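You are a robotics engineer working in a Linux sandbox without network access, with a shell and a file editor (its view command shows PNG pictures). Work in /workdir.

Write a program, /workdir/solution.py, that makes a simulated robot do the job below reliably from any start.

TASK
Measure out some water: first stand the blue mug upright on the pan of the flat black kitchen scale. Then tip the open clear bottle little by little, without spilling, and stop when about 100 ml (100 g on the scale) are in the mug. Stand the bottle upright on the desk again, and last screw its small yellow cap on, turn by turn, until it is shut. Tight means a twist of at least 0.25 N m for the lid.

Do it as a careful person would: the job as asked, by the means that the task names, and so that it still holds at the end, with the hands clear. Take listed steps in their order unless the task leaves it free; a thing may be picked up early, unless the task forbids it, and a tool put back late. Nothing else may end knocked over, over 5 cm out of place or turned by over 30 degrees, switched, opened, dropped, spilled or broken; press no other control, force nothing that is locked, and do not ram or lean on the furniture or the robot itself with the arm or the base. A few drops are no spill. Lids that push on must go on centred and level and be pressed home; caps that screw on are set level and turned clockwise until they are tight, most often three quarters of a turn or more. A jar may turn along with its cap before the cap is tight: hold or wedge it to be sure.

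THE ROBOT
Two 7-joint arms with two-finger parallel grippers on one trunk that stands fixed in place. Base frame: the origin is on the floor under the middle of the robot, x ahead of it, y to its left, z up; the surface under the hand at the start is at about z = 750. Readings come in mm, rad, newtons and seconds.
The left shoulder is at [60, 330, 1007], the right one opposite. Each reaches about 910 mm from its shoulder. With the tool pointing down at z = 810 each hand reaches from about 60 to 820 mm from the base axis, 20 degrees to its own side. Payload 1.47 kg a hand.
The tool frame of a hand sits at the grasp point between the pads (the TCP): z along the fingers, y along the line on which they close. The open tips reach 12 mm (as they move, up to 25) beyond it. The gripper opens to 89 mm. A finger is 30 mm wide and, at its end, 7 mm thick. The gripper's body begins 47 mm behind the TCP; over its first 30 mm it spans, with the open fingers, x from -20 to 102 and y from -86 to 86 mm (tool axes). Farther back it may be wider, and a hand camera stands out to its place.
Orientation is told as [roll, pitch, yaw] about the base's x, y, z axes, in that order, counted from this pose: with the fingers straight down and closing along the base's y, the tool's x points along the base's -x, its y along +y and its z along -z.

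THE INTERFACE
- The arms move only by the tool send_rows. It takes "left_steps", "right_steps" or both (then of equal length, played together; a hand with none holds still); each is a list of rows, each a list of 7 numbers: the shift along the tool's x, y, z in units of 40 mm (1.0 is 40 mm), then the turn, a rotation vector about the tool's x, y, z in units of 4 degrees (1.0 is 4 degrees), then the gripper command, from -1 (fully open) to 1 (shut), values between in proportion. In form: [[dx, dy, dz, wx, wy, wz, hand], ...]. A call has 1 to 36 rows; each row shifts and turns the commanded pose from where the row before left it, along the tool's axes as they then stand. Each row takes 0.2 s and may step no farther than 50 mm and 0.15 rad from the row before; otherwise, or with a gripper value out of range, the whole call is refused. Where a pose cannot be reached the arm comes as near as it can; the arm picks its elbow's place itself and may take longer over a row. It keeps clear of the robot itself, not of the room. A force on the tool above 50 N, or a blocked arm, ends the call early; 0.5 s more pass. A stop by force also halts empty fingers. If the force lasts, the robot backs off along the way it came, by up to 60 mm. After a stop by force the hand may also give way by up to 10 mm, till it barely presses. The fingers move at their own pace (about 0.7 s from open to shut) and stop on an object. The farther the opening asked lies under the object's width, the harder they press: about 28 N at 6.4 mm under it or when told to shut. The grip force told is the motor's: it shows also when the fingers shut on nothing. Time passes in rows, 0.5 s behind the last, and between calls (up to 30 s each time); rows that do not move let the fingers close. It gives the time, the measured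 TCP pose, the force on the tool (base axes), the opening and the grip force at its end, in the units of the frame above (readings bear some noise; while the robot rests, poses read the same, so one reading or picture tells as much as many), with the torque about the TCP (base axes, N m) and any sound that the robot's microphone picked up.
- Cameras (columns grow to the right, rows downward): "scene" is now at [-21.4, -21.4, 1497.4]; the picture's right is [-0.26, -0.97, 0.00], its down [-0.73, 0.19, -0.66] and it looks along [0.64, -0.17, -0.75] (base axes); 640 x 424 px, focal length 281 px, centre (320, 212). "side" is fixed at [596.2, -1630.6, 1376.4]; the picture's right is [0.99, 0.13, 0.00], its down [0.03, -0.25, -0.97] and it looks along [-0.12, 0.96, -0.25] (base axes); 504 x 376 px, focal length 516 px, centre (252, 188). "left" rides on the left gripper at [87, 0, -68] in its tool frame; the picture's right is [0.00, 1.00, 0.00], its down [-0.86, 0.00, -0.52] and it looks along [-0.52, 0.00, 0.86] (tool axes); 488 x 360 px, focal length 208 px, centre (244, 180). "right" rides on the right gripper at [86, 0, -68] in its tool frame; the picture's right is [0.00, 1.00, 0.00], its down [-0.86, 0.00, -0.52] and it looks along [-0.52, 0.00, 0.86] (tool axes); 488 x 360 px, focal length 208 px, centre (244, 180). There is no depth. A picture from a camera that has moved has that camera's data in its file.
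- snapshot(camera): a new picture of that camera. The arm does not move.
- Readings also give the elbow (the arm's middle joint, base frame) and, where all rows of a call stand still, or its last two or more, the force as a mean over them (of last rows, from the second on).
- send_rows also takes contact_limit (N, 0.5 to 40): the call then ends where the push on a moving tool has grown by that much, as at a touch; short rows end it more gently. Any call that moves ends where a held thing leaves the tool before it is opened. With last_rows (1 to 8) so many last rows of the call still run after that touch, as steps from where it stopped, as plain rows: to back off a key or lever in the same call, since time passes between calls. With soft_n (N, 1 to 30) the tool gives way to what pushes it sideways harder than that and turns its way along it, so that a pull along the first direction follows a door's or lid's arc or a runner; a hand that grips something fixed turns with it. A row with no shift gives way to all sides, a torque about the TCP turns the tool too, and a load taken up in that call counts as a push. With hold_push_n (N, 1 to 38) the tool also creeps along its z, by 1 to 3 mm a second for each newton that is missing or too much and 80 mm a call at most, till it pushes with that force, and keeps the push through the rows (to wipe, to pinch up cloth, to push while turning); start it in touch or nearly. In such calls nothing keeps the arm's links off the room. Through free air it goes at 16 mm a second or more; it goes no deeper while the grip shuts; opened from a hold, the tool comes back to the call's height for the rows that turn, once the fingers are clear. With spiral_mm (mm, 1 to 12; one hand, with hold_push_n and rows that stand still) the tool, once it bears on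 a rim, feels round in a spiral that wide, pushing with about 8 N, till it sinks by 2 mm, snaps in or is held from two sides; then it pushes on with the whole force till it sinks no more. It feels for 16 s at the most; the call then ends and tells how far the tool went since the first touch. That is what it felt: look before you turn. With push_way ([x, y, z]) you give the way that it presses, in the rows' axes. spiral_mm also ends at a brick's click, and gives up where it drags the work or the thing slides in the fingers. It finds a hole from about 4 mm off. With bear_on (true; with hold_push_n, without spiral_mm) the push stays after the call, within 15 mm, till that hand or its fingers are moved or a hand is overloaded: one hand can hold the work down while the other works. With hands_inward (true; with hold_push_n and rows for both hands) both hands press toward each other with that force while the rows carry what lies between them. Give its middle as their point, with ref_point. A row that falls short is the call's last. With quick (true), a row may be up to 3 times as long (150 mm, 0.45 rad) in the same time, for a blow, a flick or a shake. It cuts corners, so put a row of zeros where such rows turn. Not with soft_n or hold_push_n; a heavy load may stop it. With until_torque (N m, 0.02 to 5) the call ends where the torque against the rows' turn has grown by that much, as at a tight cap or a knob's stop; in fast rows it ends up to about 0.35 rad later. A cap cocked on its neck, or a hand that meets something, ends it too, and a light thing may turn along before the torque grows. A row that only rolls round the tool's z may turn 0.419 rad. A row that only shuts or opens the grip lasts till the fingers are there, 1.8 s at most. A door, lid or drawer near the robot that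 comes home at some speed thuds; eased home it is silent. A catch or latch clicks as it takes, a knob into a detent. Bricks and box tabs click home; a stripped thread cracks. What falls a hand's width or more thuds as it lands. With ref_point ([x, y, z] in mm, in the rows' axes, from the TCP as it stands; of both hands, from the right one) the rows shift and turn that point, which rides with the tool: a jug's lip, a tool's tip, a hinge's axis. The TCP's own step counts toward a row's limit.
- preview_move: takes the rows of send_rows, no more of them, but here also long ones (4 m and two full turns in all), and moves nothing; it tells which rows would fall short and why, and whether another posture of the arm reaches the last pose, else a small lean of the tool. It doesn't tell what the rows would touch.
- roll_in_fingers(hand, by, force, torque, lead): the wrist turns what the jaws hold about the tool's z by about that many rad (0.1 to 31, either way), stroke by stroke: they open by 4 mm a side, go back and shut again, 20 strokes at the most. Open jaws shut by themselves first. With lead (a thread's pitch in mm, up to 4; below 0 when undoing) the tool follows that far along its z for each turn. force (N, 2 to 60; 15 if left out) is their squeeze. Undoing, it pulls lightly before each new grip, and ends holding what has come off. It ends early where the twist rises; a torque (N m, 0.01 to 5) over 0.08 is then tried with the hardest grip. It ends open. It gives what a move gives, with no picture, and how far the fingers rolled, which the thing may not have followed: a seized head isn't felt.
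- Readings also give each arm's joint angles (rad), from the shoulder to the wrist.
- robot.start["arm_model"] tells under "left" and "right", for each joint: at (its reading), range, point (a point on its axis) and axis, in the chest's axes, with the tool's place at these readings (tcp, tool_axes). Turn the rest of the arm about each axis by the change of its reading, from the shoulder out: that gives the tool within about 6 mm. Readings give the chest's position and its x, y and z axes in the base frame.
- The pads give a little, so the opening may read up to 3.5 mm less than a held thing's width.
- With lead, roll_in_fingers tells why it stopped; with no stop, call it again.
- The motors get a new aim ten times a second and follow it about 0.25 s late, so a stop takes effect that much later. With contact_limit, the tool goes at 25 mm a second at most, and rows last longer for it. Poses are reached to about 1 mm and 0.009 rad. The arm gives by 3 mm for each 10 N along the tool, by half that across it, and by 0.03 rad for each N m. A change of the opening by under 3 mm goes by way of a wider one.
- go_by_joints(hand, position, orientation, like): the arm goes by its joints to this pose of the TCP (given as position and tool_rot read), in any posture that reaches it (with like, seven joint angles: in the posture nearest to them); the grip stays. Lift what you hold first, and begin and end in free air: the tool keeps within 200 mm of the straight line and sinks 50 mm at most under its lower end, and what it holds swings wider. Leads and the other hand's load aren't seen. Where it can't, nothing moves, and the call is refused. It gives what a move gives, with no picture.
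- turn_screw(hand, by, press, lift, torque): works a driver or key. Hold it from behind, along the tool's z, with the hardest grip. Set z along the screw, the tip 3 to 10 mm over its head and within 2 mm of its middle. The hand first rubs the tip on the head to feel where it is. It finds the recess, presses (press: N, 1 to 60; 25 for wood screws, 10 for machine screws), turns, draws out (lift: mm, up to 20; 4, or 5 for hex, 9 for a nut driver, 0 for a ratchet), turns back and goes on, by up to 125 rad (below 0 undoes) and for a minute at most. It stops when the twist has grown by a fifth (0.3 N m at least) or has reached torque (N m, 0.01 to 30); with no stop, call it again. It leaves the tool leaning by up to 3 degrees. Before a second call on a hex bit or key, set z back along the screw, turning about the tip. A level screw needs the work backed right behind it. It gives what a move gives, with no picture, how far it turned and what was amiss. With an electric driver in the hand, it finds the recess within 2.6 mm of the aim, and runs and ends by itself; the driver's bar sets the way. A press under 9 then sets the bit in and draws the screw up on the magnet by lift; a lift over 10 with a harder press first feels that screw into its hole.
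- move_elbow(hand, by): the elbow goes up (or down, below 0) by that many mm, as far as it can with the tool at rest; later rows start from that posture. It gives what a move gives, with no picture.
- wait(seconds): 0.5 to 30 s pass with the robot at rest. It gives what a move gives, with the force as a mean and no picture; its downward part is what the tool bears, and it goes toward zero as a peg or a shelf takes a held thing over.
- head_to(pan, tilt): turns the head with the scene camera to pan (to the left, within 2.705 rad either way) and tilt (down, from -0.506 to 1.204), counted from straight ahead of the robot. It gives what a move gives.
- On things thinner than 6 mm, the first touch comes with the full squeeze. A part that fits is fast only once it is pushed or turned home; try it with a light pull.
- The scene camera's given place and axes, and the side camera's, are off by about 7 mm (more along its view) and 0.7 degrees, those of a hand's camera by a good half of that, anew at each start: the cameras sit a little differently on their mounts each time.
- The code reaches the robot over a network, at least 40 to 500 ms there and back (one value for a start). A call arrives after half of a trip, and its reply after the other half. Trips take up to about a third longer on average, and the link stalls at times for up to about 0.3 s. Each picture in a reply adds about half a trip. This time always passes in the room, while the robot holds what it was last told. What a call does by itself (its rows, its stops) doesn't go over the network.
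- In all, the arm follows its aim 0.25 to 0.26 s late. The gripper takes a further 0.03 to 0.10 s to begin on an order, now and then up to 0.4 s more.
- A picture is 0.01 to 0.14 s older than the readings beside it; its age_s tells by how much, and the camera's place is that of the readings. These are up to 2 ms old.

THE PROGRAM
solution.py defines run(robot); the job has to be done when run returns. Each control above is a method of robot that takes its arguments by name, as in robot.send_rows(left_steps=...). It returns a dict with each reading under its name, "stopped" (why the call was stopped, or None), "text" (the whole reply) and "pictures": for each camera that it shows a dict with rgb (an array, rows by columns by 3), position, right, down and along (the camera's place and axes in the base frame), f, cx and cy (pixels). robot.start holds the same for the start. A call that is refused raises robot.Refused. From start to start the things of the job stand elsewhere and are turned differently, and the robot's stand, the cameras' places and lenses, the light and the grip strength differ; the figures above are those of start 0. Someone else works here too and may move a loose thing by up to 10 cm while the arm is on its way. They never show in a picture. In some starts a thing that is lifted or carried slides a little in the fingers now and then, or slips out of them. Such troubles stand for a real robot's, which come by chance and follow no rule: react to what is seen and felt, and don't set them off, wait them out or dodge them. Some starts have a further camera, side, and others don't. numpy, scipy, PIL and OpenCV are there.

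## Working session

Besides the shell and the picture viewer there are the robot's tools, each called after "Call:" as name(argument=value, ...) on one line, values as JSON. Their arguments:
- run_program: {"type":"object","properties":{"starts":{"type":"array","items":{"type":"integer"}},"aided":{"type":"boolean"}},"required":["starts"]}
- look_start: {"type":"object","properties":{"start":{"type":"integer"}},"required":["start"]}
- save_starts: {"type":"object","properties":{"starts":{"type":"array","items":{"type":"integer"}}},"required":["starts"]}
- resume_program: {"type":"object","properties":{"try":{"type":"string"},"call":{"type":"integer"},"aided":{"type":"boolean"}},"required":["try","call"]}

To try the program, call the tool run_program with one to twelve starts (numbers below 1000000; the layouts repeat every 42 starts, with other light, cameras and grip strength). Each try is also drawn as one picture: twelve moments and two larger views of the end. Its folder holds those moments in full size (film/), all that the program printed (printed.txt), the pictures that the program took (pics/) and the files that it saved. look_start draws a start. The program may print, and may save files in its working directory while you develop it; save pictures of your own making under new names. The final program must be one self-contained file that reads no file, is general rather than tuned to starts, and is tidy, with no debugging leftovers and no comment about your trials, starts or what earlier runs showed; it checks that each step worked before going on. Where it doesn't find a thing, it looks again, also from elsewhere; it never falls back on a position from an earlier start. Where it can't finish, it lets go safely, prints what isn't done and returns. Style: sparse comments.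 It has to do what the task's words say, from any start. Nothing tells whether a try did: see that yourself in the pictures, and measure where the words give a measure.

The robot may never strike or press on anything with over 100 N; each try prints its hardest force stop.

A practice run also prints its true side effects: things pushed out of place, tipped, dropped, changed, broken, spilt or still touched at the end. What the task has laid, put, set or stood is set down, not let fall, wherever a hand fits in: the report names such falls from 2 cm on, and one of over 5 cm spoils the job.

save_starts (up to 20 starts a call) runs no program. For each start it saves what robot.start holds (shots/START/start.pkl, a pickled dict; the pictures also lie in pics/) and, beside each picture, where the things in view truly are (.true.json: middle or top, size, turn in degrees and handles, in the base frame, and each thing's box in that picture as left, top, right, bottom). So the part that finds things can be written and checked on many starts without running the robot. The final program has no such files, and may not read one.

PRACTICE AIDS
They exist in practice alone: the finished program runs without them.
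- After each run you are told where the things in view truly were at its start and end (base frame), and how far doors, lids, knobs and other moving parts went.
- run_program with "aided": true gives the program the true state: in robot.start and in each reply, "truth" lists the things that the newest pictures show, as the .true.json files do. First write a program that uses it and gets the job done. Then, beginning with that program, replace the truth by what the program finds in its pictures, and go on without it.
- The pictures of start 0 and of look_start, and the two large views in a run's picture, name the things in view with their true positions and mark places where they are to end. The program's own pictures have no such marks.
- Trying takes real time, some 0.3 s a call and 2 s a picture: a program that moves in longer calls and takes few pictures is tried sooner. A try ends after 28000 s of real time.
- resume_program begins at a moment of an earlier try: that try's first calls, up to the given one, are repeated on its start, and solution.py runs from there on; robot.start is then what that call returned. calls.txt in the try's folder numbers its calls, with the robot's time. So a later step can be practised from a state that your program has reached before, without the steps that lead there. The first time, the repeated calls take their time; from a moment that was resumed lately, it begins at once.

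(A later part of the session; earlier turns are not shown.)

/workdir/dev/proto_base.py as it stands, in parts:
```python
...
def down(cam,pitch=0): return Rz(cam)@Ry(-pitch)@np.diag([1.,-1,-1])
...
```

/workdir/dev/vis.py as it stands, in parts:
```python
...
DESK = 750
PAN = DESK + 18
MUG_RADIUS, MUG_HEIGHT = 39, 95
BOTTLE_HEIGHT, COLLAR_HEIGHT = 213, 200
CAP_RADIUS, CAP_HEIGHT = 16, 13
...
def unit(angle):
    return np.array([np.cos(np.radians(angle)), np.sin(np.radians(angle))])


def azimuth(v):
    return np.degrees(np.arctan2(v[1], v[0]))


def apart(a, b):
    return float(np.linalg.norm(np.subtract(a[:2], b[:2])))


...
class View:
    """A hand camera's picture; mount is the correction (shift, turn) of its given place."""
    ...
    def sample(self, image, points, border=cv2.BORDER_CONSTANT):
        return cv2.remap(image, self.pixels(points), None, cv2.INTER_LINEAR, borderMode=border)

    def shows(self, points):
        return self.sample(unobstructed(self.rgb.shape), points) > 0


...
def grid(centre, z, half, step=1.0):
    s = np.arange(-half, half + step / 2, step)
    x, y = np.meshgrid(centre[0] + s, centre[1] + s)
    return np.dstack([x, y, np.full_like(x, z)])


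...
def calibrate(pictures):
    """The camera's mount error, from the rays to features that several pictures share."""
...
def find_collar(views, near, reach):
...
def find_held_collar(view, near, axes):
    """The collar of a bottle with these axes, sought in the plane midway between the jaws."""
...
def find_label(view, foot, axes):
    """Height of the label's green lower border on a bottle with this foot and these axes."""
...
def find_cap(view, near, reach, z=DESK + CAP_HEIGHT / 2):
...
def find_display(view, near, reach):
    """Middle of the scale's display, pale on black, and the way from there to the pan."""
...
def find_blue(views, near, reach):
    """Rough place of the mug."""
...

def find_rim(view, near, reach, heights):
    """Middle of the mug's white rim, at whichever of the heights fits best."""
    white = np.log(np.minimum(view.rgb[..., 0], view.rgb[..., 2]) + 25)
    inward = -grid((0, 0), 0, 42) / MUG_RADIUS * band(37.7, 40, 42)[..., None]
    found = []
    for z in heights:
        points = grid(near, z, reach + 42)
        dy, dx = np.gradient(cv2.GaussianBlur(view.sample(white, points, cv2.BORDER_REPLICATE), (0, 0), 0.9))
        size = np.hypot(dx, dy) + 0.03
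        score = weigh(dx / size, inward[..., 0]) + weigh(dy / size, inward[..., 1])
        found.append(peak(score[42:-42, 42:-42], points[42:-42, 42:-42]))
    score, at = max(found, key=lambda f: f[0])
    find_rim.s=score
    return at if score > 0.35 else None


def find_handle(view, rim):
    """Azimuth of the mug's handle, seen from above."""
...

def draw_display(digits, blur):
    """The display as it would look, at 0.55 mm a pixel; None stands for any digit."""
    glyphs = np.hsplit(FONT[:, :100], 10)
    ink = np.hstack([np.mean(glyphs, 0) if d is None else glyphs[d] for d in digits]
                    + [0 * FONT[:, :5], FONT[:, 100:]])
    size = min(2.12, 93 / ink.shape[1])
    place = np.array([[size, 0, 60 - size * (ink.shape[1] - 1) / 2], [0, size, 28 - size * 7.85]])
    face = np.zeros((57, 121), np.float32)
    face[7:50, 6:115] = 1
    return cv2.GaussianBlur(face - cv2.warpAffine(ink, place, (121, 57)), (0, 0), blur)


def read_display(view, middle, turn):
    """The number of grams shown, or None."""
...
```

```bash
cd /workdir/dev; python - <<'E'
s=open('vis.py').read()
s=s.replace("def find_rim(view, near, reach, heights):","def find_rim(view, near, reach, heights, least=0.5):").replace("score > 0.35 else","score > least else")
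s=s.replace('def draw_display(','''def bare_desk(views, points):
    """Which points some picture shows in the desk's orange."""
    r, g, b = np.moveaxis([v.sample(v.rgb, points) for v in views], -1, 0)
    return ((r > 120) & (r - g > 35) & (g - b > 15)).any(0)


def draw_display(''')
s+='''

def find_scale(view, near, reach):
    display = find_display(view, near, reach)
    return display if display and read_display(view, *display) is not None else None
'''
open('vis.py','w').write(s)
E
cat > job.py <<'E'


# ---------------------------------------------------------------- moving

# The fingers point down, lean toward the heading, and tip about it; the camera is behind them.
Pose = namedtuple('Pose', 'x y z heading lean tip', defaults=(0, 0))

DOWN = np.diag([-1.0, 1, -1])
HAND_OUTLINE = np.array([(x, y * side, z) for side in (-1, 1) for x, y, z in [
    (-15, 52, 12), (15, 52, 12), (-20, 70, -20), (20, 70, -20), (-20, 86, -47), (20, 86, -47),
    (-20, 86, -77), (20, 86, -77), (60, 25, -47), (102, 25, -47), (102, 25, -90),
    (-75, 25, -70), (-75, 25, -115), (40, 45, -120), (40, 45, -180)]])
HOME = {'left': Pose(400, 280, 1120, 30), 'right': Pose(380, -280, 1120, -30)}
HOME_JOINTS = [0.8, -0.5, -0.35, 2.0, -0.2, 1.6, -2.4]
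SHOULDER = {'left': (60, 330), 'right': (60, -330)}
OVERHEAD = DESK + 275


class Stop(Exception):
    """The job cannot go on."""


class Slipped(Exception):
    """What the hand holds has moved too far in the fingers."""


def orientation(heading, lean=0, tip=0):
    return Rotation.from_euler('ZXY', [heading, tip, -lean], degrees=True).as_matrix() @ DOWN


def turn_between(a, b):
    return Rotation.from_matrix(a.T @ b).as_rotvec(degrees=True)


def clearance(pose, centre, radius, top):
    """Gap between the open hand and an upright cylinder."""
    points = pose[:3] + HAND_OUTLINE @ orientation(*pose[3:]).T
    return np.maximum(np.linalg.norm(points[:, :2] - centre, axis=1) - radius, points[:, 2] - top).min()


class Arm:
    def __init__(self, robot, side, readings):
        self.robot, self.side, self.readings = robot, side, readings
        self.grip = -1
        self.mount = np.zeros(6)
        self.aim = self.measured_pose((0, 0, 0))

    def reading(self, name):
        return np.array(self.readings[f'{self.side}_{name}'], float)

    @property
    def position(self):
        return self.reading('position')

    @property
    def axes(self):
        return Rotation.from_euler('xyz', self.reading('tool_rot')).as_matrix() @ DOWN

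    def measured_pose(self, guess):
        def misfit(change):
            return np.r_[turn_between(self.axes, orientation(*(guess + change))), 0.02 * change]
        return Pose(*self.position, *(guess + least_squares(misfit, np.zeros(3)).x))

    def wrist_turn(self, place, heading):
        """How far the last joint is from its middle with the fingers pointing down."""
        middle = azimuth(np.subtract(place[:2], SHOULDER[self.side])) + (180 if self.side == 'left' else -180)
        return abs(heading - middle)

    def call(self, control, **arguments):
        reply = getattr(self.robot, control)(**arguments)
        self.readings.update(reply)
        return reply

    def picture(self):
        return self.robot.snapshot(camera=self.side)['pictures'][self.side]

    def look(self):
        return View(self.picture(), self.mount)

    def plan(self, poses, step=30, turn=7, from_aim=False):
        way = [np.array(self.aim if from_aim else self.measured_pose(self.aim[3:]))]
        for pose in poses:
            change = pose - way[-1]
            count = int(max(np.linalg.norm(change[:3]) / step, abs(change[3:]).sum() / turn)) + 1
            way.extend(np.linspace(way[-1], pose, count + 1)[1:])
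        rows, axes = [], orientation(*self.aim[3:]) if from_aim else self.axes
        for a, b in zip(way, way[1:]):
            following = orientation(*b[3:])
            rows.append(np.r_[(b - a)[:3] @ axes / 40, turn_between(axes, following) / 4, self.grip].tolist())
            axes = following
        return way, rows

    def can_reach(self, *poses):
        rows = self.plan(poses, 80, 20)[1]
        return 'fall short' not in self.robot.preview_move(**{self.side + '_steps': rows})['text']

    def go(self, *poses, step=30, turn=7, from_aim=False, **options):
        """Move straight from pose to pose, and tell whether the hand got to the last."""
        def distance(pose):
            return (np.linalg.norm(pose[:3] - self.position)
                    + 2 * np.linalg.norm(turn_between(self.axes, orientation(*pose[3:]))))

        way, rows = self.plan(poses, step, turn, from_aim)
        for i in range(0, len(rows), 36):
            reply = self.call('send_rows', **{self.side + '_steps': rows[i:i + 36]}, **options)
            part = way[i:i + 37]
            if reply['stopped'] or distance(part[-1]) > 16:
                self.aim = self.measured_pose(min(part, key=distance)[3:])
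                return False
        self.aim = poses[-1]
        return True

    def move(self, *poses, **options):
        if not self.go(*poses, **options):
            if 'left the tool' in (self.readings['stopped'] or ''):
                raise Slipped
            raise Stop(f"the {self.side} hand was held up: {self.readings['stopped'] or 'out of reach'}")

    def settle(self, pose, within=1.0):
        for _ in range(4):
            self.move(pose)
            if apart(self.position, pose) < within:
                break

    def rise(self, z=OVERHEAD):
        if self.position[2] < z - 20:
            self.move(Pose(*self.position[:2], z, *self.aim[3:]))

    def touch_down(self, z, force=4):
        return not self.go(self.aim._replace(z=z), step=3, contact_limit=force)

    def set_grip(self, grip):
        self.grip = grip
        self.call('send_rows', **{self.side + '_steps': [[0] * 6 + [grip]] * 2})

    def holds(self, width):
        return self.grip > 0 and width - 9 < self.reading('opening') < width + 4

    def unfold(self):
        home = HOME[self.side]
        try:
            self.call('go_by_joints', hand=self.side, position=list(home[:3]),
                      orientation=[0, 0, float(np.radians(home.heading))], like=HOME_JOINTS)
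        except self.robot.Refused:
            pass
        self.move(home)


# ---------------------------------------------------------------- the job

WATER = 100
MUG_GRIP = MUG_HEIGHT - 22
BOTTLE_GRIP, BOTTLE_LEAN = 100, 68
CAP_GRIP = 26
LIFT = 40
BOTTLE_IN_HAND = orientation(0, BOTTLE_LEAN).T
PROFILE_Z = np.arange(BOTTLE_HEIGHT + 1.0)
PROFILE_R = np.interp(PROFILE_Z, [0, 130, 140, 190, 194, 195, 203, 204], [32, 32, 30, 13, 13, 16.5, 16.5, 14])


def first(results):
    return next((r for r in results if r is not None), None)


def looking_at(place, z, heading, offset=55):
    return Pose(*(place[:2] + offset * unit(heading)), z, heading)


def way_to_bottle(place, heading):
    return [Pose(*(place - back * unit(heading)), DESK + BOTTLE_GRIP + up, heading, BOTTLE_LEAN)
            for back, up in ((110, 220), (105, 150), (100, 90), (70, 25), (0, 0))]


def easy_heading(place):
    """Near the trunk the right hand has to reach across to hold the bottle."""
    return np.clip((430 - place[..., 0]) / 3, 0, 50)


def room_for_cap(cap, bottle, heading):
    """Gap from the cap to the bottle and the hand that holds it."""
    along = np.moveaxis(unit(heading), 0, -1)
    return np.min([np.linalg.norm(bottle - back * along - cap, axis=-1) - radius
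                   for back, radius in ((0, 32), (60, 80), (130, 60), (200, 60))], axis=0)


class Job:
    def __init__(self, robot):
        readings = dict(robot.start)
        self.left, self.right = Arm(robot, 'left', readings), Arm(robot, 'right', readings)
        self.views = []
        self.display = self.mug = self.bottle = self.cap = None
        self.label = self.foot = None
        self.slide = 0
        self.empty, self.poured = None, 0

    @property
    def pan(self):
        middle, turn = self.display
        return middle + 104 * unit(turn)

    def survey(self):
        self.left.unfold()
        self.right.unfold()
        for arm, side in ((self.left, 1), (self.right, -1)):
            pictures = [arm.picture()]
            for x, y, z in ((470, 160, 1040), (420, 220, 1080), (520, 120, 1060)):
                for heading, lean, up in ((20, 0, 0), (100, -25, 60), (185, -32, 0), (270, -8, 30)):
                    arm.go(Pose(x + up / 2, side * y, z + up, side * heading, lean))
                    pictures.append(arm.picture())
                mount = calibrate(pictures)
                if mount is not None:
                    arm.mount = mount
                    views = [View(p, mount) for p in pictures]
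                    if self.note_left(views) if arm is self.left else self.note_right(views):
                        break
            else:
                raise Stop(f'the {arm.side} camera did not find the things')
            self.views += views
            arm.move(HOME[arm.side])

    def note_left(self, views):
        self.bottle = find_collar(views, (480, 120), 280)
        self.cap = first(find_cap(v, (480, 150), 260) for v in views)
        return self.bottle is not None and self.cap is not None

    def note_right(self, views):
        self.mug = find_blue(views + self.views, (440, -230), 300)
        self.display = first(find_scale(v, (420, -70), 220) for v in views + self.views)
        return self.mug is not None and self.display is not None

    def search(self, arm, name, near, find):
        """Look down on a place, and then from round about it, till the thing shows."""
        arm.rise()
        for shift, up in (((0, 0), 0), ((0, 0), 90), ((90, 0), 40), ((0, 90), 40), ((-70, 0), 40), ((0, -90), 40)):
            arm.go(looking_at(near + shift, OVERHEAD + up, arm.aim.heading))
            view = arm.look()
            found = find(view)
            if found is not None:
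                return view, found
        raise Stop(f'the {name} was not found')

    def check_scale(self):
        self.display = find_scale(self.left.look(), self.display[0], 130) or self.display

    # The mug

    def place_mug(self):
        for _ in range(8):
            rim, handle = self.locate_mug()
            self.check_scale()
            if rim[2] > PAN + MUG_HEIGHT - 9 and apart(rim, self.pan) < 20:
                return
            try:
                heading = self.take_mug(rim, handle)
                if heading is not None:
                    self.carry_mug(heading)
            except Slipped:
                pass
            self.release_mug()
        raise Stop('the mug did not get onto the pan')

    def locate_mug(self):
        for _ in range(4):
            view, rim = self.search(self.right, 'upright mug', self.mug,
                                    lambda v: find_rim(v, self.mug, 180, (DESK + MUG_HEIGHT, PAN + MUG_HEIGHT)))
            self.mug, handle = rim[:2], find_handle(view, rim)
            if handle is not None and apart(view.eye, rim) < 70:
                return rim, handle
        raise Stop("the mug's handle was not found")

    def take_mug(self, rim, handle):
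        """Grip the mug from above, across its handle; give the heading to set it down with."""
        hand, foot = self.right, rim[2] - MUG_HEIGHT

        def cost(headings):
            here, there = headings
            wrist = max(hand.wrist_turn(rim, here), hand.wrist_turn(self.pan, there))
            gap = clearance(Pose(*self.pan, PAN + MUG_GRIP, there), self.bottle, 32, DESK + BOTTLE_HEIGHT)
            return max(wrist - 135, 0) + max(35 - gap, 0) + abs(there - here) / 15

        here, there = min(((handle + half, final + half) for half in range(-540, 181, 180)
                           for final in range(-110, 1, 10)), key=cost)
        hand.move(looking_at(rim, OVERHEAD, here))
        for offset, above in ((45, 95), (0, 35)):
            hand.move(looking_at(rim, rim[2] + above, here, offset))
            seen = find_rim(hand.look(), rim, 110, [rim[2]])
            if seen is None or apart(seen, rim) > 6:
                return None
            rim = (rim + seen) / 2
        hand.settle(Pose(*rim[:2], rim[2] + 25, here), 1.5)
        if hand.touch_down(foot + MUG_GRIP):
            return None
        hand.set_grip(1)
        return there if hand.holds(2 * MUG_RADIUS) else None

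    def held_rim(self):
        """Where the rim of the held mug is, counted from the hand."""
        hand = self.right
        rim = find_rim(hand.look(), hand.position, 14, hand.position[2] + np.arange(-20, 29, 2), 0.3)
        if rim is None or not hand.holds(2 * MUG_RADIUS):
            raise Slipped
        self.mug = rim[:2]
        return rim - hand.position

    def carry_mug(self, heading):
        hand = self.right
        gripped = self.held_rim()
        hand.move(hand.aim._replace(z=DESK + LIFT + MUG_GRIP), step=10)
        if gripped[2] - self.held_rim()[2] > 9:
            raise Slipped
        for _ in range(14):
            offset = self.held_rim()
            goal = np.r_[self.pan - offset[:2], DESK + LIFT + MUG_GRIP + gripped[2] - offset[2], heading, 0, 0]
            way = apart(goal, hand.position)
            if way < 5:
                self.check_scale()
                if apart(self.mug, self.pan) < 10:
                    return
                continue
            start = np.r_[hand.position[:2], goal[2], hand.aim[3:]]
            hand.go(Pose(*start), Pose(*(start + (goal - start) / np.ceil(way / 70))), step=15, contact_limit=4)

    def release_mug(self):
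        hand = self.right
        if hand.grip > 0:
            self.mug = hand.position[:2]
            if hand.holds(2 * MUG_RADIUS):
                hand.touch_down(DESK + MUG_GRIP - 4, 5)
            hand.set_grip(-1)
        hand.rise()

    # The bottle

    @property
    def bottle_axes(self):
        return self.right.axes @ BOTTLE_IN_HAND

    def locate_bottle(self):
        view, near = self.search(self.left, 'upright bottle', self.bottle, lambda v: find_collar([v], self.bottle, 150))
        self.bottle = first([find_collar([view], near, 8), near])

    def take_bottle(self):
        hand, ready = self.right, Pose(400, -180, 1070, -20, BOTTLE_LEAN)
        hand.move(ready._replace(lean=hand.aim.lean), ready)
        self.left.move(HOME['left']._replace(heading=270))
        for _ in range(6):
            self.locate_bottle()
            self.left.move(Pose(max(self.bottle[0] + 20, 420), self.bottle[1] + 130, 1090, 270, 10))
            way = self.plan_grasp()
            hand.move(way[0])
            for pose in way[1:]:
                if not (self.bottle_in_place() and hand.go(pose, contact_limit=3)):
                    break
            else:
                if self.bottle_in_place() and self.grip_bottle():
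                    return
            self.leave_bottle()
            hand.move(ready)
        raise Stop('the bottle could not be gripped')

    def plan_grasp(self):
        def cost(way):
            gap = min(clearance(p, self.mug, MUG_RADIUS, PAN + MUG_HEIGHT) for p in np.linspace(way[-2], way[-1], 6))
            return abs(way[0].heading - easy_heading(self.bottle)) + 3 * max(20 - gap, 0)

        ways = sorted((way_to_bottle(self.bottle, h) for h in range(-40, 71, 5)), key=cost)
        way = first(w for w in ways[:10] if self.right.can_reach(*w))
        if way is None:
            raise Stop('the bottle is out of reach')
        return way

    def bottle_in_place(self):
        seen = find_collar([self.left.look()], self.bottle, 15)
        return seen is not None and apart(seen, self.bottle) < 8

    def grip_bottle(self):
        hand = self.right
        hand.set_grip(1)
        ahead = (self.bottle - hand.position[:2]) @ unit(hand.aim.heading)
        self.foot, self.slide = np.array([ahead, 0, DESK - hand.position[2]]), 0
        self.label = self.label_height()
        return hand.holds(62) and self.label is not None

    def label_height(self):
        axes = self.bottle_axes
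        return find_label(self.right.look(), self.right.position - BOTTLE_GRIP * axes[:, 2], axes)

    def follow_slide(self, most):
        label = self.label_height()
        if label is None or not self.right.holds(62):
            raise Slipped
        change = self.label - label - self.slide
        if abs(change) > 2:
            self.slide += change
            self.foot[2] -= change
        if abs(self.slide) > most:
            raise Slipped

    def leave_bottle(self):
        hand = self.right
        hand.set_grip(-1)
        for pose in way_to_bottle(self.bottle, hand.aim.heading)[-2::-1]:
            if pose.z > hand.position[2] - 25:
                hand.go(pose._replace(z=max(pose.z, hand.position[2])), step=15)

    def pouring_pose(self, tilt):
        """The hand's pose with the bottle tipped toward the mug, just clear of its rim."""
        heading = azimuth(self.pan - SHOULDER['right']) - 40
        cos, sin = unit(tilt)
        back = np.interp(tilt, [0, 70], [170, 12])
        along = (BOTTLE_HEIGHT - PROFILE_Z) * sin - PROFILE_R * cos + back
        below = (BOTTLE_HEIGHT - PROFILE_Z) * cos + PROFILE_R * sin
        gap = np.maximum(abs(along) - MUG_RADIUS, 0)
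        floor = np.where(gap < 14, PAN + MUG_HEIGHT + np.sqrt(np.maximum(14 ** 2 - gap ** 2, 0)),
                         DESK + np.interp(tilt, [0, 20], [LIFT, 65]))
        mouth = np.r_[self.mug + back * unit(heading + 90), (floor + below).max()]
        axes = orientation(heading, BOTTLE_LEAN, tilt) @ BOTTLE_IN_HAND
        return Pose(*(mouth - axes @ (self.foot + [0, 0, BOTTLE_HEIGHT])), heading, BOTTLE_LEAN, tilt)

    def tip_to(self, tilt, **options):
        now = self.right.aim.tip
        tilts = np.linspace(now, tilt, int(abs(tilt - now) / 3.5) + 2)[1:]
        self.right.move(*map(self.pouring_pose, tilts), step=18, **options)

    def carry_bottle(self, place, heading):
        """Carry the upright bottle low, crossing the desk on the robot's side."""
        hand, z = self.right, DESK + LIFT - self.foot[2]
        x, y = hand.position[:2]
        corner = (place[0], y) if place[0] < x else (x, place[1])
        hand.move(Pose(x, y, z, hand.aim.heading, BOTTLE_LEAN),
                  Pose(*corner, z, (hand.aim.heading + heading) / 2, BOTTLE_LEAN),
                  Pose(*place[:2], z, heading, BOTTLE_LEAN), step=12, turn=4)

    def measure_water(self):
        for _ in range(6):
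            if not self.right.holds(62):
                self.take_bottle()
            try:
                self.pour()
            except Slipped:
                pass
            self.stand_bottle()
            if self.poured > WATER - 6:
                return
        raise Stop('the bottle kept slipping')

    def pour(self):
        hand = self.right
        self.left.move(HOME['left']._replace(x=460))
        hand.move(hand.aim._replace(z=DESK + LIFT - self.foot[2]), step=8)
        self.follow_slide(8)
        upright = self.pouring_pose(0)
        self.carry_bottle(upright, upright.heading)
        for tilt in (35, 70):
            self.follow_slide(12)
            self.tip_to(tilt)
        self.follow_slide(15)
        grams = self.watch_display()
        if self.empty is None:
            self.empty = grams
        for _ in range(3):
            if self.poured > WATER - 4:
                return
            self.trickle()
            self.tip_to(self.right.aim.tip - 10)
            self.left.call('wait', seconds=1)
            self.poured = self.watch_display() - self.empty

    def watch_display(self):
        """Bring the left camera over the display, and read it."""
        eye = self.left
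        spots = [(20, -70), (20, -70), (0, -40), (45, -110), (45, -20), (-10, -90)]
        for spot in spots:
            if apart(eye.position, self.display[0]) < 200:
                view = eye.look()
                self.display = find_scale(view, self.display[0], 20) or self.display
                grams = read_display(view, *self.display)
                if grams is not None:
                    return grams
            for z, heading in itertools.product((1000, 1030, 1070), (20, 45, 70, 95)):
                pose = looking_at(self.display[0] + spot, z, heading, 87)
                way = eye.aim._replace(z=1100), pose._replace(z=1100), pose
                if eye.can_reach(*way, pose._replace(x=pose.x - 12, z=z - 12)):
                    eye.move(*way)
                    break
        raise Stop("the scale's display could not be read")

    def aim_mouth(self, view):
        """Keep up with where the camera sees the mug's rim and the bottle's neck."""
        hand, axes = self.right, self.bottle_axes
        expected = hand.position + axes @ (self.foot + [0, 0, COLLAR_HEIGHT])
        collar = find_held_collar(view, expected, axes)
        if collar is None:
            self.follow_slide(15)
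        elif np.linalg.norm(collar - expected) > 5:
            self.foot += (collar - expected) @ axes
            self.slide = self.label - (self.label_height() or 0)
            self.follow_slide(20)
        rim = find_rim(view, self.mug, 110, [PAN + MUG_HEIGHT], 0.4)
        if rim is not None and apart(rim, self.mug) > 5:
            self.mug = rim[:2]

    def trickle(self):
        """Tip on by small steps, the smaller the less is missing, till the scale shows enough."""
        hand, rate, unread = self.right, 0, 0
        then = hand.readings['clock'] - 1
        for _ in range(150):
            view, now = self.left.look(), hand.readings['clock']
            grams = read_display(view, *self.display)
            if grams is None or not -5 < grams - self.empty - self.poured < 15 + 15 * (now - then):
                unread += 1
                if unread > 2:
                    return
                continue
            rate = (rate + max(grams - self.empty - self.poured, 0) / (now - then)) / 2
            self.poured, unread = grams - self.empty, 0
            if self.poured + rate * (now - then) > WATER - 0.5:
                return
            then = now
            self.aim_mouth(view)
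            if rate < 0.3 and hand.aim.tip < 82:
                more = 2
            else:
                wanted = np.clip((WATER - self.poured) / 7, 1.5, 5)
                more = np.clip(0.04 * wanted + 0.1 * (wanted - rate), -1, 0.7)
            if hand.aim.tip > 105:
                raise Stop('the bottle ran dry')
            self.tip_to(hand.aim.tip + more, from_aim=hand.aim.tip > 76)

    def free_spot(self):
        """A bare place that both hands reach, with room to pick up the cap."""
        points = grid((440, 80), DESK, 260, 4)
        xy = points[..., :2]
        bare = bare_desk(self.views, points) | (np.linalg.norm(xy - self.bottle, axis=2) < 36)
        bare &= (abs(xy - self.pan + [18, 0]) > [110, 85]).any(2) & (np.linalg.norm(xy - self.cap, axis=2) > 20)
        room = 4 * cv2.distanceTransform(np.pad(bare, 1).astype(np.uint8), cv2.DIST_L2, 5)[1:-1, 1:-1]
        cost = (np.linalg.norm(xy - (440, 40), axis=2) + 100 * np.maximum(52 - room, 0)
                + 5 * np.maximum(92 - room_for_cap(self.cap, xy, easy_heading(xy)), 0)
                + 20 * np.maximum(abs(xy[..., 1] - self.pan[1] - 165) - 35, 0))
        return xy.reshape(-1, 2)[cost.argmin()]

    def stand_bottle(self):
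        """Stand the bottle on the desk and take a fresh hold of it there."""
        hand = self.right
        if hand.aim.tip > 70:
            self.tip_to(70)
        self.left.move(self.left.aim._replace(z=1100), HOME['left']._replace(x=460))
        self.cap = first([find_cap(self.left.look(), self.cap, 130), self.cap])
        try:
            if hand.aim.tip > 2:
                self.tip_to(0)
            self.follow_slide(60)
            if apart(hand.position, self.bottle) > 15 or self.poured:
                spot = self.free_spot()
                self.carry_bottle(spot, easy_heading(spot))
        except Slipped:
            pass
        self.set_bottle_down()

    def set_bottle_down(self):
        hand = self.right
        held = hand.reading('opening') > 20
        if held:
            hand.touch_down(DESK + BOTTLE_GRIP - 25)
        self.bottle = hand.position[:2] + self.foot[0] * unit(hand.aim.heading)
        if held:
            hand.set_grip(-0.8)
            hand.go(hand.aim._replace(z=DESK + BOTTLE_GRIP, lean=BOTTLE_LEAN, tip=0), contact_limit=3)
        if not (held and self.grip_bottle()):
            self.leave_bottle()

    # The cap

    def cap_bottle(self):
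        for _ in range(8):
            if not self.right.holds(62):
                self.take_bottle()
            try:
                if self.take_cap() and self.set_cap() and self.tighten():
                    return
            except Slipped:
                pass
            self.release_cap()
        raise Stop('the cap did not go on')

    def take_cap(self):
        hand = self.left
        hand.grip = -0.2
        heading = np.clip(azimuth(self.bottle - self.cap) % 360 - 20, 60, 290)
        hand.move(hand.aim._replace(heading=heading, lean=0))
        self.cap = self.search(hand, 'cap', self.cap, lambda v: find_cap(v, self.cap, 220))[1]
        for offset, above in ((40, 140), (15, 55)):
            hand.move(looking_at(self.cap, hand.aim.z, heading, 0), looking_at(self.cap, DESK + above, heading, 0))
            seen = find_cap(hand.look(), self.cap, 30)
            if seen is None or apart(seen, self.cap) > 6:
                return False
            self.cap = (self.cap + seen) / 2
        hand.settle(Pose(*self.cap, DESK + CAP_GRIP + 14, heading))
        hand.touch_down(DESK + CAP_GRIP)
        hand.set_grip(1)
        self.cap_grip = self.held_cap()
        hand.move(hand.aim._replace(z=DESK + CAP_GRIP + 20), step=8)
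        self.check_cap()
        hand.rise()
        return True

    def held_cap(self):
        """Where the held cap shows, in the tool's axes."""
        hand = self.left
        seen = find_cap(hand.look(), hand.position, 20, hand.position[2] - CAP_GRIP + CAP_HEIGHT / 2)
        if seen is None or not hand.holds(2 * CAP_RADIUS):
            raise Slipped
        return np.r_[seen - hand.position[:2], 0] @ hand.axes

    def check_cap(self):
        if apart(self.held_cap(), self.cap_grip) > 4:
            raise Slipped

    def set_cap(self):
        hand = self.left
        hand.move(looking_at(self.bottle, OVERHEAD, 180))
        self.locate_bottle()
        self.check_cap()
        seat = DESK + BOTTLE_HEIGHT + CAP_GRIP - 6
        hand.settle(Pose(*self.bottle, seat + 18, 180), 2)
        hand.settle(Pose(*self.bottle, seat + 11, 180), 0.8)
        return hand.touch_down(seat - 8)

    def tighten(self):
        hand = self.left
        rolled = 0
        for _ in range(3):
            wrist = hand.reading('joint angles')[6]
            reply = hand.call('roll_in_fingers', hand='left', by=7.0, force=15, torque=0.4, lead=3.0)
            hand.aim = hand.measured_pose((hand.aim.heading - np.degrees(hand.reading('joint angles')[6] - wrist), 0, 0))
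            hand.grip = -0.2
            rolled += reply['fingers rolled']
            if 'torque asked for' in (reply['stopped'] or ''):
                return True
        return False

    def release_cap(self):
        hand = self.left
        if hand.holds(2 * CAP_RADIUS):
            if apart(hand.position, self.cap) > 10:
                hand.rise()
                hand.move(Pose(*self.cap, OVERHEAD, hand.aim.heading))
            hand.move(hand.aim._replace(z=min(hand.aim.z, DESK + 55)))
            hand.touch_down(DESK + CAP_GRIP - 3)
        hand.set_grip(-0.2)
        hand.rise()

    def stand_clear(self):
        self.left.set_grip(-1)
        self.left.rise(1100)
        self.left.move(HOME['left']._replace(x=460, heading=180))
        self.leave_bottle()


def run(robot):
    job = Job(robot)
    steps = [('finding the things', job.survey), ('standing the mug on the scale', job.place_mug),
             ('pouring 100 g and standing the bottle', job.measure_water),
             ('screwing the cap on', job.cap_bottle), ('taking the hands away', job.stand_clear)]
    for i, (_, step) in enumerate(steps):
        try:
            step()
        except (Stop, robot.Refused) as reason:
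            print(f'Stopped: {reason}. Not done: ' + '; '.join(name for name, _ in steps[i:]))
            return
    print(f'Done: {job.poured} g of water are in the mug and the bottle is shut.')
E
cat > tail.py <<'E'


# ---- development logging
import pickle as _pk, traceback as _tb, sys as _sys
np.set_printoptions(suppress=True, precision=1, linewidth=200)
_L=open('log.txt','w'); _D={'n':0,'views':[]}
def _p(*a): print(*a,file=_L,flush=True)
def _f(x):
    if isinstance(x,(tuple,list)): return '('+','.join(_f(y) for y in x)+')'
    if isinstance(x,(float,np.floating)): return '%.2f'%x
    return str(x)
def _wrap(name):
    f=globals()[name]
    def g(*a,**k):
        r=f(*a,**k); s=getattr(g,'s',getattr(g,'n',''))
        if name=='find_label': s=s.max()
        _p('     =',name,_f(r),_f(s)); return r
    globals()[name]=g
for _n in [n for n in list(globals()) if n.startswith('find_') and n!='find_scale']+['read_display','calibrate']: _wrap(_n)
def _who():
    f=_sys._getframe(2); o=[]
    while f:
        if isinstance(f.f_locals.get('self'),Job): o.append(f.f_code.co_name)
        f=f.f_back
    return '<'.join(o[:2])
class _R:
    def __init__(s,r): s.r=r; s.start=r.start; s.Refused=r.Refused
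    def __getattr__(s,n):
        def f(**k):
            _D['n']+=1
            try: r=getattr(s.r,n)(**k)
            except s.Refused as e: _p(_D['n'],n,'REFUSED',e); raise
            h=k.get('hand') or k.get('camera') or ('right' if 'right_steps' in k else 'left')
            if n=='snapshot':
                _p(_D['n'],'snap',h,_who(),*[(t['name'],t['centre'],t['tilt']) for t in r.get('truth',[]) if t['name'] in('mug','lid','water bottle')])
            elif n=='preview_move': _p(_D['n'],'preview',r['text'][:130])
            else: _p(_D['n'],_who(),'' if n=='send_rows' else n,h[0],r['clock'],r[h+'_position'],np.degrees(r[h+'_tool_rot']),'F',r.get(h+'_mean force',r[h+'_ft_force']),'o',r[h+'_opening'],'q',np.array(r[h+'_joint angles']),*[l[:130] for l in r['text'].split('\n') if not l.startswith(('left_','right_','left joints','right joints','chest','head','clock'))])
            return r
        return f
_run=run
def run(robot):
    try: _run(_R(robot))
    except Exception: _tb.print_exc(file=_sys.stdout)
E
cat > build.sh <<'E'
cd /workdir/dev; cat vis.py job.py tail.py > ../solution.py; cat vis.py job.py > sol.py; python -c "import sol"
E
sh build.sh; grep -h "rolled" ../runs/012_start1/printed.txt | cut -c1-400
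```

```text
 l 202.9 [447.8, 15.9, 979.7] F [-0.05, 0.21, 0.04] o 47.5 0.0 q [ 0.39  0.09  0.3   1.9  -0.02  1.16  0.15] fingers rolled: 4.259 strokes: 4 stopped: the twist at the wrist rose to the torque asked for
```

Call:
run_program(starts=[3,32])

```text
start 3: the program ran to its end; ended at 367 s after 184 calls; force stops 0; side effects: none; picture: runs/014_start3/film.png
truly, at the start (base frame, mm): mug middle [392.0, -294.0, 797.0], turned -63.0 degrees; kitchen scale pan top [448.0, -120.0, 768.0], turned -90.0 degrees; water bottle middle [475.0, 158.0, 856.0], turned -26.0 degrees; orange desk middle [666.0, 330.0, 375.0], turned -90.0 degrees; kitchen scale tare button middle [344.0, -175.0, 769.0], slid to -0.0 (shut 0.0, open 2.0); kitchen scale middle [430.0, -120.0, 759.0], turned -90.0 degrees; lid middle [400.0, 150.0, 756.0], turned -90.0 degrees
truly, at the end (base frame, mm): mug middle [465.0, -119.0, 815.0], turned -1.0 degrees; kitchen scale pan top [448.0, -120.0, 768.0], turned -90.0 degrees; water bottle middle [379.0, 16.0, 856.0], turned -8.0 degrees; orange desk middle [666.0, 330.0, 375.0], turned -90.0 degrees; lid middle [379.0, 16.0, 960.0], turned 109.0 degrees; kitchen scale tare button middle [344.0, -175.0, 769.0], slid to -0.0 (shut 0.0, open 2.0); kitchen scale middle [430.0, -120.0, 759.0], turned -90.0 degrees; spare white queen middle [572.0, 305.0, 765.0], turned -90.0 degrees; spare black queen middle [597.0, 297.0, 765.0], turned -90.0 degrees; wooden piece tray middle [582.0, 335.0, 757.0], turned -86.0 degrees; clock lever middle [608.0, 80.0, 800.0], turned to 3.5 degrees (shut -4.0, open 4.0); clock start and pause key middle [565.0, 98.0, 767.0], slid to -0.0 (shut 0.0, open 2.0); clock plus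 one minute key middle [565.0, 74.0, 767.0], slid to -0.0 (shut 0.0, open 2.0); chess clock middle [595.0, 80.0, 773.0], turned -90.0 degrees; white serial lead middle [687.0, 222.0, 755.0]
truly, parts that move: kitchen scale tare button slides from 0 (shut) to 2 (open) mm: -0 at the start, -0 to -0 on the way, -0 at the end; clock lever turns from -4 (shut) to 4 (open) degrees: 3.5 at the start, 3.5 to 3.5 on the way, 3.5 at the end; clock plus one minute key slides from 0 (shut) to 2 (open) mm: -0 at the start, -0 to -0 on the way, -0 at the end; clock reset key slides from 0 (shut) to 2 (open) mm: -0 at the start, -0 to -0 on the way, -0 at the end; clock start and pause key slides from 0 (shut) to 2 (open) mm: -0 at the start, -0 to -0 on the way, -0 at the end; tester ping key slides from 0 (shut) to 2 (open) mm: -0 at the start, -0 to -0 on the way, -0 at the end; tester clear key slides from 0 (shut) to 2 (open) mm: -0 at the start, -0 to -0 on the way, -0 at the end
Done: 98 g of water are in the mug and the bottle is shut.

start 32: the program ran to its end; ended at 113 s after 70 calls; force stops 0; side effects: none; picture: runs/014_start32/film.png
truly, at the start (base frame, mm): mug middle [391.0, -206.0, 797.0], turned -41.0 degrees; kitchen scale pan top [448.0, -20.0, 768.0], turned -90.0 degrees; water bottle middle [312.0, 175.0, 856.0], turned 113.0 degrees; orange desk middle [667.0, 430.0, 375.0], turned -90.0 degrees; lid middle [400.0, 250.0, 756.0], turned -90.0 degrees; kitchen scale tare button middle [344.0, -75.0, 769.0], slid to -0.0 (shut 0.0, open 2.0); clock lever middle [608.0, 180.0, 800.0], turned to 3.5 degrees (shut -4.0, open 4.0); spare white queen middle [572.0, 405.0, 765.0], turned -90.0 degrees; kitchen scale middle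 [430.0, -20.0, 759.0], turned -90.0 degrees; spare black queen middle [597.0, 397.0, 765.0], turned -90.0 degrees; chess clock middle [595.0, 180.0, 773.0], turned -90.0 degrees; wooden piece tray middle [582.0, 435.0, 757.0], turned -86.0 degrees
truly, at the end (base frame, mm): mug middle [466.0, -22.0, 815.0], turned 0.0 degrees; kitchen scale pan top [448.0, -20.0, 768.0], turned -90.0 degrees; water bottle middle [312.0, 175.0, 856.0], turned 113.0 degrees; orange desk middle [667.0, 430.0, 375.0], turned -90.0 degrees; kitchen scale tare button middle [344.0, -75.0, 769.0], slid to -0.0 (shut 0.0, open 2.0); lid middle [400.0, 250.0, 756.0], turned -90.0 degrees; kitchen scale middle [430.0, -20.0, 759.0], turned -90.0 degrees; clock lever middle [608.0, 180.0, 800.0], turned to 3.5 degrees (shut -4.0, open 4.0); clock start and pause key middle [565.0, 198.0, 767.0], slid to -0.0 (shut 0.0, open 2.0); spare white queen middle [572.0, 405.0, 765.0], turned -90.0 degrees; clock plus one minute key middle [565.0, 174.0, 767.0], slid to -0.0 (shut 0.0, open 2.0); pen middle [620.0, -200.0, 755.0], turned -10.0 degrees; spare black queen middle [597.0, 397.0, 765.0], turned -90.0 degrees; chess clock middle [595.0, 180.0, 773.0], turned -90.0 degrees; clock reset key middle [565.0, 150.0, 767.0], slid to -0.0 (shut 0.0, open 2.0); stubby screwdriver middle [630.0, -260.0, 766.0], turned 10.0 degrees
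truly, parts that move: kitchen scale tare button slides from 0 (shut) to 2 (open) mm: -0 at the start, -0 to -0 on the way, -0 at the end; clock lever turns from -4 (shut) to 4 (open) degrees: 3.5 at the start, 3.5 to 3.5 on the way, 3.5 at the end; clock reset key slides from 0 (shut) to 2 (open) mm: -0 at the start, -0 to -0 on the way, -0 at the end; clock plus one minute key slides from 0 (shut) to 2 (open) mm: -0 at the start, -0 to -0 on the way, -0 at the end; clock start and pause key slides from 0 (shut) to 2 (open) mm: -0 at the start, -0 to -0 on the way, -0 at the end; tester clear key slides from 0 (shut) to 2 (open) mm: -0 at the start, -0 to -0 on the way, -0 at the end; tester ping key slides from 0 (shut) to 2 (open) mm: -0 at the start, -0 to -0 on the way, -0 at the end; top desk pedestal drawer slides from 0 (shut) to 455 (open) mm: 0 at the start, 0 to 0 on the way, 0 at the end
Stopped: the bottle is out of reach. Not done: pouring 100 g and standing the bottle; screwing the cap on; taking the hands away
```

```bash
cd /workdir/runs; head -4 014_start32/log.txt | cut -c1-200; tail -19 014_start32/log.txt | head -13| cut -c1-200; echo; grep -n "" 014_start3/log.txt | sed -n '/take_bottle/,$p' | cut -d: -f2- | grep -v "snap\|trickle\|find_rim\|find_held\|read_disp" | sed 's/<measure_water//; s/<cap_bottle//; s/  */ /g; s/F \[[^]]*\] //' | cut -c1-170
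```

```text
1 survey go_by_joints l 6.3 [400.4, 280.1, 1120.4] [-0.1  0.1 30. ] F [-0.6, -0.6, 0.2] o 88.5 q [ 0.7 -0.5 -0.4  2.  -0.2  1.6 -2.3]
2 survey  l 7.0 [400.4, 280.1, 1120.5] [-0.1  0.1 30.1] F [0.4, -0.4, 0.1] o 88.5 q [ 0.7 -0.5 -0.4  2.  -0.2  1.6 -2.3]
3 survey go_by_joints r 8.3 [379.8, -280.4, 1119.5] [  0.2   0.  -30. ] F [-0.7, 0.4, -0.8] o 88.8 q [ 0.7 -0.6 -0.4  2.1 -0.2  1.6 -2.2]
4 survey  r 9.0 [380.8, -279.4, 1120.3] [  0.   -0.1 -29.8] F [0.0, 0.3, 0.6] o 88.8 q [ 0.7 -0.6 -0.4  2.1 -0.2  1.6 -2.2]
     = read_display None 0.42
55 take_bottle<measure_water  r 95.5 [426.7, -137.6, 1059.0] [   0.2    0.1 -110.2] F [-0.6, 0.9, -0.8] o 88.9 q [ 2.3  0.6 -2.1  2.   0.5  1.5 -1.2]
56 take_bottle<measure_water  r 100.7 [398.9, -179.9, 1070.0] [  0.8 -68.1 -21.1] F [0.3, -0.2, -0.4] o 88.9 q [ 2.9  1.4 -2.1  2.8  0.3  0.5 -2.3]
57 take_bottle<measure_water  l 108.2 [400.9, 280.9, 1120.9] [ -0.1   0.2 -89.9] F [0.4, 0.0, -0.1] o 88.5 q [-0.5 -0.5  0.4  2.   0.2  1.6  1.5]
58 search<locate_bottle  l 110.2 [312.3, 121.2, 1026.3] [  0.2  -0.1 -90. ] F [0.0, 0.0, -0.5] o 88.5 q [-0.3 -0.7  0.7  2.3  0.5  1.4  1.8]
59 snap left search<locate_bottle
     = find_collar [313.1 175.7] 0.08
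     = find_collar [313.1 175.6] 0.09
60 take_bottle<measure_water  l 112.5 [420.8, 306.1, 1089.7] [ -0.3 -10.2 -90.2] F [0.7, -0.1, 0.4] o 88.5 q [-0.5 -0.4  0.3  2.1  0.3  1.5  1.4]
61 preview right hand would fall short: row 4, 5, 6, 7, 8, 9 (row 4: joint 1, 7 at its end (1 is at the shoulder); short by 52.0 mm and 0.192
62 preview right hand would fall short: row 4, 5, 6, 7, 8, 9 (row 4: joint 1, 7 at its end (1 is at the shoulder); short by 7.0 mm and 0.035 
63 preview right hand would fall short: row 3, 4, 5, 6, 7, 8, 9 (row 3: joint 1, 7 at its end (1 is at the shoulder); short by 26.0 mm and 0.
64 preview right hand would fall short: row 7, 8, 9 (row 7: joint 1, 2 at its end (1 is at the shoulder); short by 60.0 mm and 0.0 rad; anoth

53 take_bottle r 114.9 [426.9, -164.5, 1058.2] [ 0.6 -0.2 -110.3] o 89.0 q [-0.5 -0.4 0.8 2. 0.3 1.4 -1. ]
54 take_bottle r 120.4 [399.6, -181.0, 1069.4] [ -0.8 -68.2 -19. ] o 89.0 q [-0.2 -1.3 1. 2.9 0. 0.4 -2.1]
55 take_bottle l 128.3 [399.8, 278.5, 1120.2] [ 0.1 0. -89.9] o 88.9 q [-0.5 -0.5 0.4 2. 0.2 1.6 1.5]
56 search<locate_bottle l 131.6 [474.6, 102.9, 1025.7] [ 0.1 0.1 -90. ] o 88.9 q [-0.4 -0. 0.9 1.9 0. 1.3 2.1]
 = find_collar [474.1 158.1] 0.10
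 = find_collar [474. 158.] 0.11
58 take_bottle l 135.3 [493.4, 286.1, 1086.3] [ -0.1 -9.9 -90.2] o 88.9 q [-0.6 -0.2 0.5 1.9 0.3 1.4 1.5]
59 preview every row is in reach
60 take_bottle r 139.7 [365.5, 159.0, 1070.5] [ 0.5 -67.9 -0.8] o 89.0 q [-0.5 -0.8 1.6 2. -0.5 0.7 -1.6]
 = find_collar [474.1 157.6] 0.17
62 take_bottle r 144.1 [368.0, 156.6, 999.3] [ -0.4 -68.2 0.6] o 89.0 q [-0.6 -0.8 1.7 2.1 -0.7 0.6 -1.3]
 = find_collar [474.2 157.8] 0.17
64 take_bottle r 148.2 [374.8, 158.3, 939.4] [ 0.7 -68. -0.9] o 89.0 q [-0.8 -0.8 1.9 2.1 -0.8 0.6 -1.1]
 = find_collar [474.2 157.7] 0.17
66 take_bottle r 152.6 [402.9, 158.0, 875.0] [ 0.4 -68. -0.2] o 89.0 q [-0.9 -0.9 2. 2.1 -0.8 0.4 -1. ]
 = find_collar [474.2 157.8] 0.17
68 take_bottle r 157.2 [473.8, 156.6, 851.5] [ -0.6 -68.2 0.8] o 89.0 q [-1.1 -1.1 2. 1.9 -0.8 0.3 -1. ]
 = find_collar [474.1 157.8] 0.15
70 grip_bottle<take_bottle r 160.1 [473.8, 156.4, 852.7] [ -0.7 -67.9 0.5] o 60.6 q [-1.1 -1.1 2. 1.9 -0.8 0.3 -1. ]
 = find_label 61 0.24
72 pour l 168.8 [460.7, 282.9, 1123.0] [-0.1 0.2 30.1] o 88.9 q [-0.2 -0.2 0.3 1.8 0.1 1.5 -2.6]
73 pour r 170.9 [475.2, 159.1, 891.4] [ -0.5 -68. 0.6] o 60.6 q [-1.1 -1. 2. 1.9 -0.8 0.3 -1.1]
 = find_label 61 0.26
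75 carry_bottle<pour r 175.1 [481.1, 49.6, 891.5] [ 0.4 -68.1 -11.8] o 60.6 q [-1. -0.9 1.9 2.2 -0.8 0.4 -1. ]
 = find_label 61 0.25
77 tip_to<pour r 179.0 [478.5, 32.5, 918.6] [ 61.9 -49.5 -66.6] o 60.7 q [-0.8 -1.2 1.6 2.4 -0.7 -0.1 -0.4]
 = find_label 61 0.31
79 tip_to<pour r 183.5 [470.5, -5.3, 881.0] [ 82.1 -18.6 -78.1] o 60.7 q [-0.9 -0.9 1.9 2.4 -2.1 0.6 1.4]
 = find_label 61 0.20
81 preview every row is in reach
82 watch_display<pour l 189.5 [447.3, -161.1, 1000.4] [ 0. 0.1 20.1] o 88.9 q [ 0.5 0.6 0.7 1.2 -0.4 1.4 -1.7]
 = find_display ([ 343.3 -121. ],0) 96.34
139 tip_to<pour r 242.2 [471.5, -1.0, 880.4] [ 86. -9.9 -79.1] o 60.7 q [-0.9 -0.9 1.9 2.4 -2.1 0.7 1.6]
140 pour wait l 244.2 [446.6, -160.8, 999.0] [ 0. 0.2 20. ] o 88.9 q [ 0.5 0.6 0.7 1.2 -0.4 1.4 -1.7]
 = find_display ([ 343.2 -121. ],0) 101.16
142 tip_to<stand_bottle r 246.5 [470.8, -4.2, 879.3] [ 82.3 -18.4 -78.6] o 60.7 q [-0.9 -0.9 1.9 2.4 -2.1 0.6 1.4]
143 stand_bottle l 251.2 [459.3, 282.3, 1120.5] [-0.1 -0.1 29.9] o 88.9 q [-0.3 -0.3 0.3 1.9 0.1 1.5 -2.6]
 = find_cap [399.6 148.8] 0.29
145 tip_to<stand_bottle r 257.0 [482.4, 48.0, 893.4] [ 0.3 -67.9 -11.9] o 60.4 q [-1.1 -0.7 2. 2.2 -1.1 0.5 -0.9]
 = find_label 61 0.24
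147 carry_bottle<stand_bottle r 261.3 [375.2, 16.2, 892.3] [ -0.1 -67.8 18.3] o 60.4 q [-0.5 -0.6 1.5 2.6 -2.2 0.4 -0.1]
148 set_bottle_down<stand_bottle r 265.4 [376.8, 15.1, 852.5] [ -0.3 -68. 18.3] o 60.4 q [-0.7 -0.6 1.8 2.6 -2.2 0.5 0. ] stopped in row 16 (right hand): the force on the
149 set_bottle_down<stand_bottle r 267.0 [376.7, 15.1, 852.5] [ -0.4 -68. 18.4] o 80.0 q [-0.7 -0.6 1.8 2.6 -2.2 0.5 0. ]
150 set_bottle_down<stand_bottle r 268.1 [376.4, 15.2, 849.9] [ -0.3 -68. 18.4] o 80.0 q [-0.7 -0.6 1.8 2.6 -2.2 0.5 0. ]
151 grip_bottle<set_bottle_down r 269.8 [376.3, 15.0, 850.1] [ -0.3 -68.1 18.3] o 60.9 q [-0.7 -0.6 1.8 2.6 -2.2 0.5 0. ]
 = find_label 63 0.20
153 take_cap l 277.6 [460.4, 280.2, 1119.4] [ -0.1 0. -119.4] o 52.9 q [-0.8 -0.3 0.7 1.8 0.2 1.6 1. ]
154 search<take_cap l 280.1 [372.6, 100.3, 1026.8] [ -0.1 0.1 -119.5] o 52.9 q [-0.6 -0.6 1. 2.1 0.5 1.4 1.2]
 = find_cap [399. 149.4] 0.28
156 take_cap l 283.4 [397.5, 148.3, 887.8] [ -0.1 0. -119.6] o 52.9 q [-0.7 -0.4 1.2 2.5 0.5 0.9 1.2]
 = find_cap [398.7 149.2] 0.30
158 take_cap l 285.9 [401.0, 148.1, 806.3] [ 0.1 0.1 -120. ] o 52.9 q [-1.2 -0.2 1.7 2.5 0.4 0.6 1.2]
 = find_cap [398.8 148.7] 0.27
160 take_cap l 287.7 [398.9, 149.6, 790.2] [ -0.1 -0.3 -119.5] o 52.9 q [-1.3 -0.3 1.9 2.5 0.5 0.6 1.2]
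161 take_cap l 289.6 [398.1, 150.6, 775.3] [ 0.2 0.1 -119.5] o 52.9 q [-1.4 -0.3 2. 2.5 0.6 0.5 1.1]
162 take_cap l 291.3 [398.1, 150.6, 775.5] [ 0.2 0.1 -119.5] o 31.3 q [-1.4 -0.3 2. 2.5 0.6 0.5 1.1]
 = find_cap [396.4 148.8] 0.20
164 take_cap l 293.5 [398.5, 148.3, 796.0] [ 0.2 0.1 -119.6] o 31.3 q [-1.3 -0.3 1.8 2.5 0.4 0.6 1.2]
 = find_cap [397.2 146.9] 0.19
166 take_cap l 296.7 [398.2, 151.5, 1024.1] [ -0.1 0. -119.9] o 31.3 q [-0.6 -0.6 0.9 2.2 0.4 1.4 1.2]
167 set_cap l 300.2 [323.8, 12.4, 1026.6] [ 0. -0.2 -179.8] o 31.3 q [-0.3 -0.4 1. 2.1 0.4 1.3 0.6]
168 search<locate_bottle l 301.4 [322.6, 16.1, 1025.0] [ 0. -0.2 -179.8] o 31.3 q [-0.3 -0.5 1. 2.1 0.4 1.3 0.6]
 = find_collar [378.6 16. ] 0.06
 = find_collar [378.5 16. ] 0.07
 = find_cap [319.1 16. ] 0.23
171 set_cap l 304.2 [376.8, 13.3, 1002.6] [ 0.1 0.3 179.7] o 31.3 q [-0.4 -0.2 1.1 2. 0.2 1.2 0.6]
172 set_cap l 305.4 [378.6, 16.8, 999.4] [ -0.3 0. -179.8] o 31.3 q [-0.4 -0.2 1.1 2. 0.2 1.2 0.6]
173 set_cap l 306.5 [379.3, 16.2, 994.1] [ -0.2 0. -179.9] o 31.3 q [-0.4 -0.2 1.1 2.1 0.2 1.2 0.6]
174 set_cap l 308.3 [380.3, 16.4, 988.0] [ 0.5 -0.1 179.7] o 31.3 q [-0.4 -0.2 1.1 2.1 0.2 1.2 0.6] stopped in row 4 (left hand): the force on the tool changed by as much
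175 tighten roll_in_fingers l 336.6 [379.2, 16.3, 984.0] [ 0.5 0.6 138.6] o 47.0 q [ 0. -0.1 0.7 2.1 0.1 1.1 -0. ] fingers rolled: 6.999 strokes: 4
176 tighten roll_in_fingers l 351.0 [378.9, 17.1, 983.2] [ 1.2 0.7 144.4] o 46.4 q [ 0.1 -0.1 0.7 2.1 0.1 1.1 0.1] fingers rolled: 0.716 strokes: 2 stopped: the twist at 
177 stand_clear l 352.7 [378.9, 17.1, 983.2] [ 1.2 0.7 144.4] o 88.2 q [ 0.1 -0.1 0.7 2.1 0.1 1.1 0.1]
178 stand_clear l 354.6 [378.7, 17.5, 1099.8] [ 1.1 0.7 144.4] o 88.2 q [ 0.1 -0.1 0.6 1.8 0.1 1.5 0.1]
179 stand_clear l 357.5 [461.1, 280.0, 1119.4] [ 0.1 -0.1 -179.9] o 88.2 q [-0.2 -0.2 0.3 1.9 0.1 1.5 0.1]
180 leave_bottle<stand_clear r 359.3 [376.3, 15.1, 850.2] [ -0.3 -68.1 18.3] o 88.8 q [-0.7 -0.6 1.8 2.6 -2.2 0.5 0. ]
181 leave_bottle<stand_clear r 361.2 [313.1, -5.1, 875.5] [ -0.3 -68. 18.3] o 88.8 q [-0.2 -0.7 1.4 2.7 -1.9 0.4 -0.2]
182 leave_bottle<stand_clear r 363.1 [283.0, -16.2, 939.5] [ -0.3 -67.9 18.3] o 88.8 q [ 0.2 -0.9 1. 2.9 -1.4 0.2 -0.8]
183 leave_bottle<stand_clear r 365.1 [276.7, -16.0, 1001.0] [ -0.3 -68. 18.4] o 88.8 q [ 0.5 -0.9 0.7 2.9 -1.1 0.4 -1.2]
184 leave_bottle<stand_clear r 367.0 [275.3, -18.5, 1068.6] [ 1. -67.9 17.2] o 88.8 q [ 0.7 -0.9 0.5 2.8 -1. 0.5 -1.5]
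```

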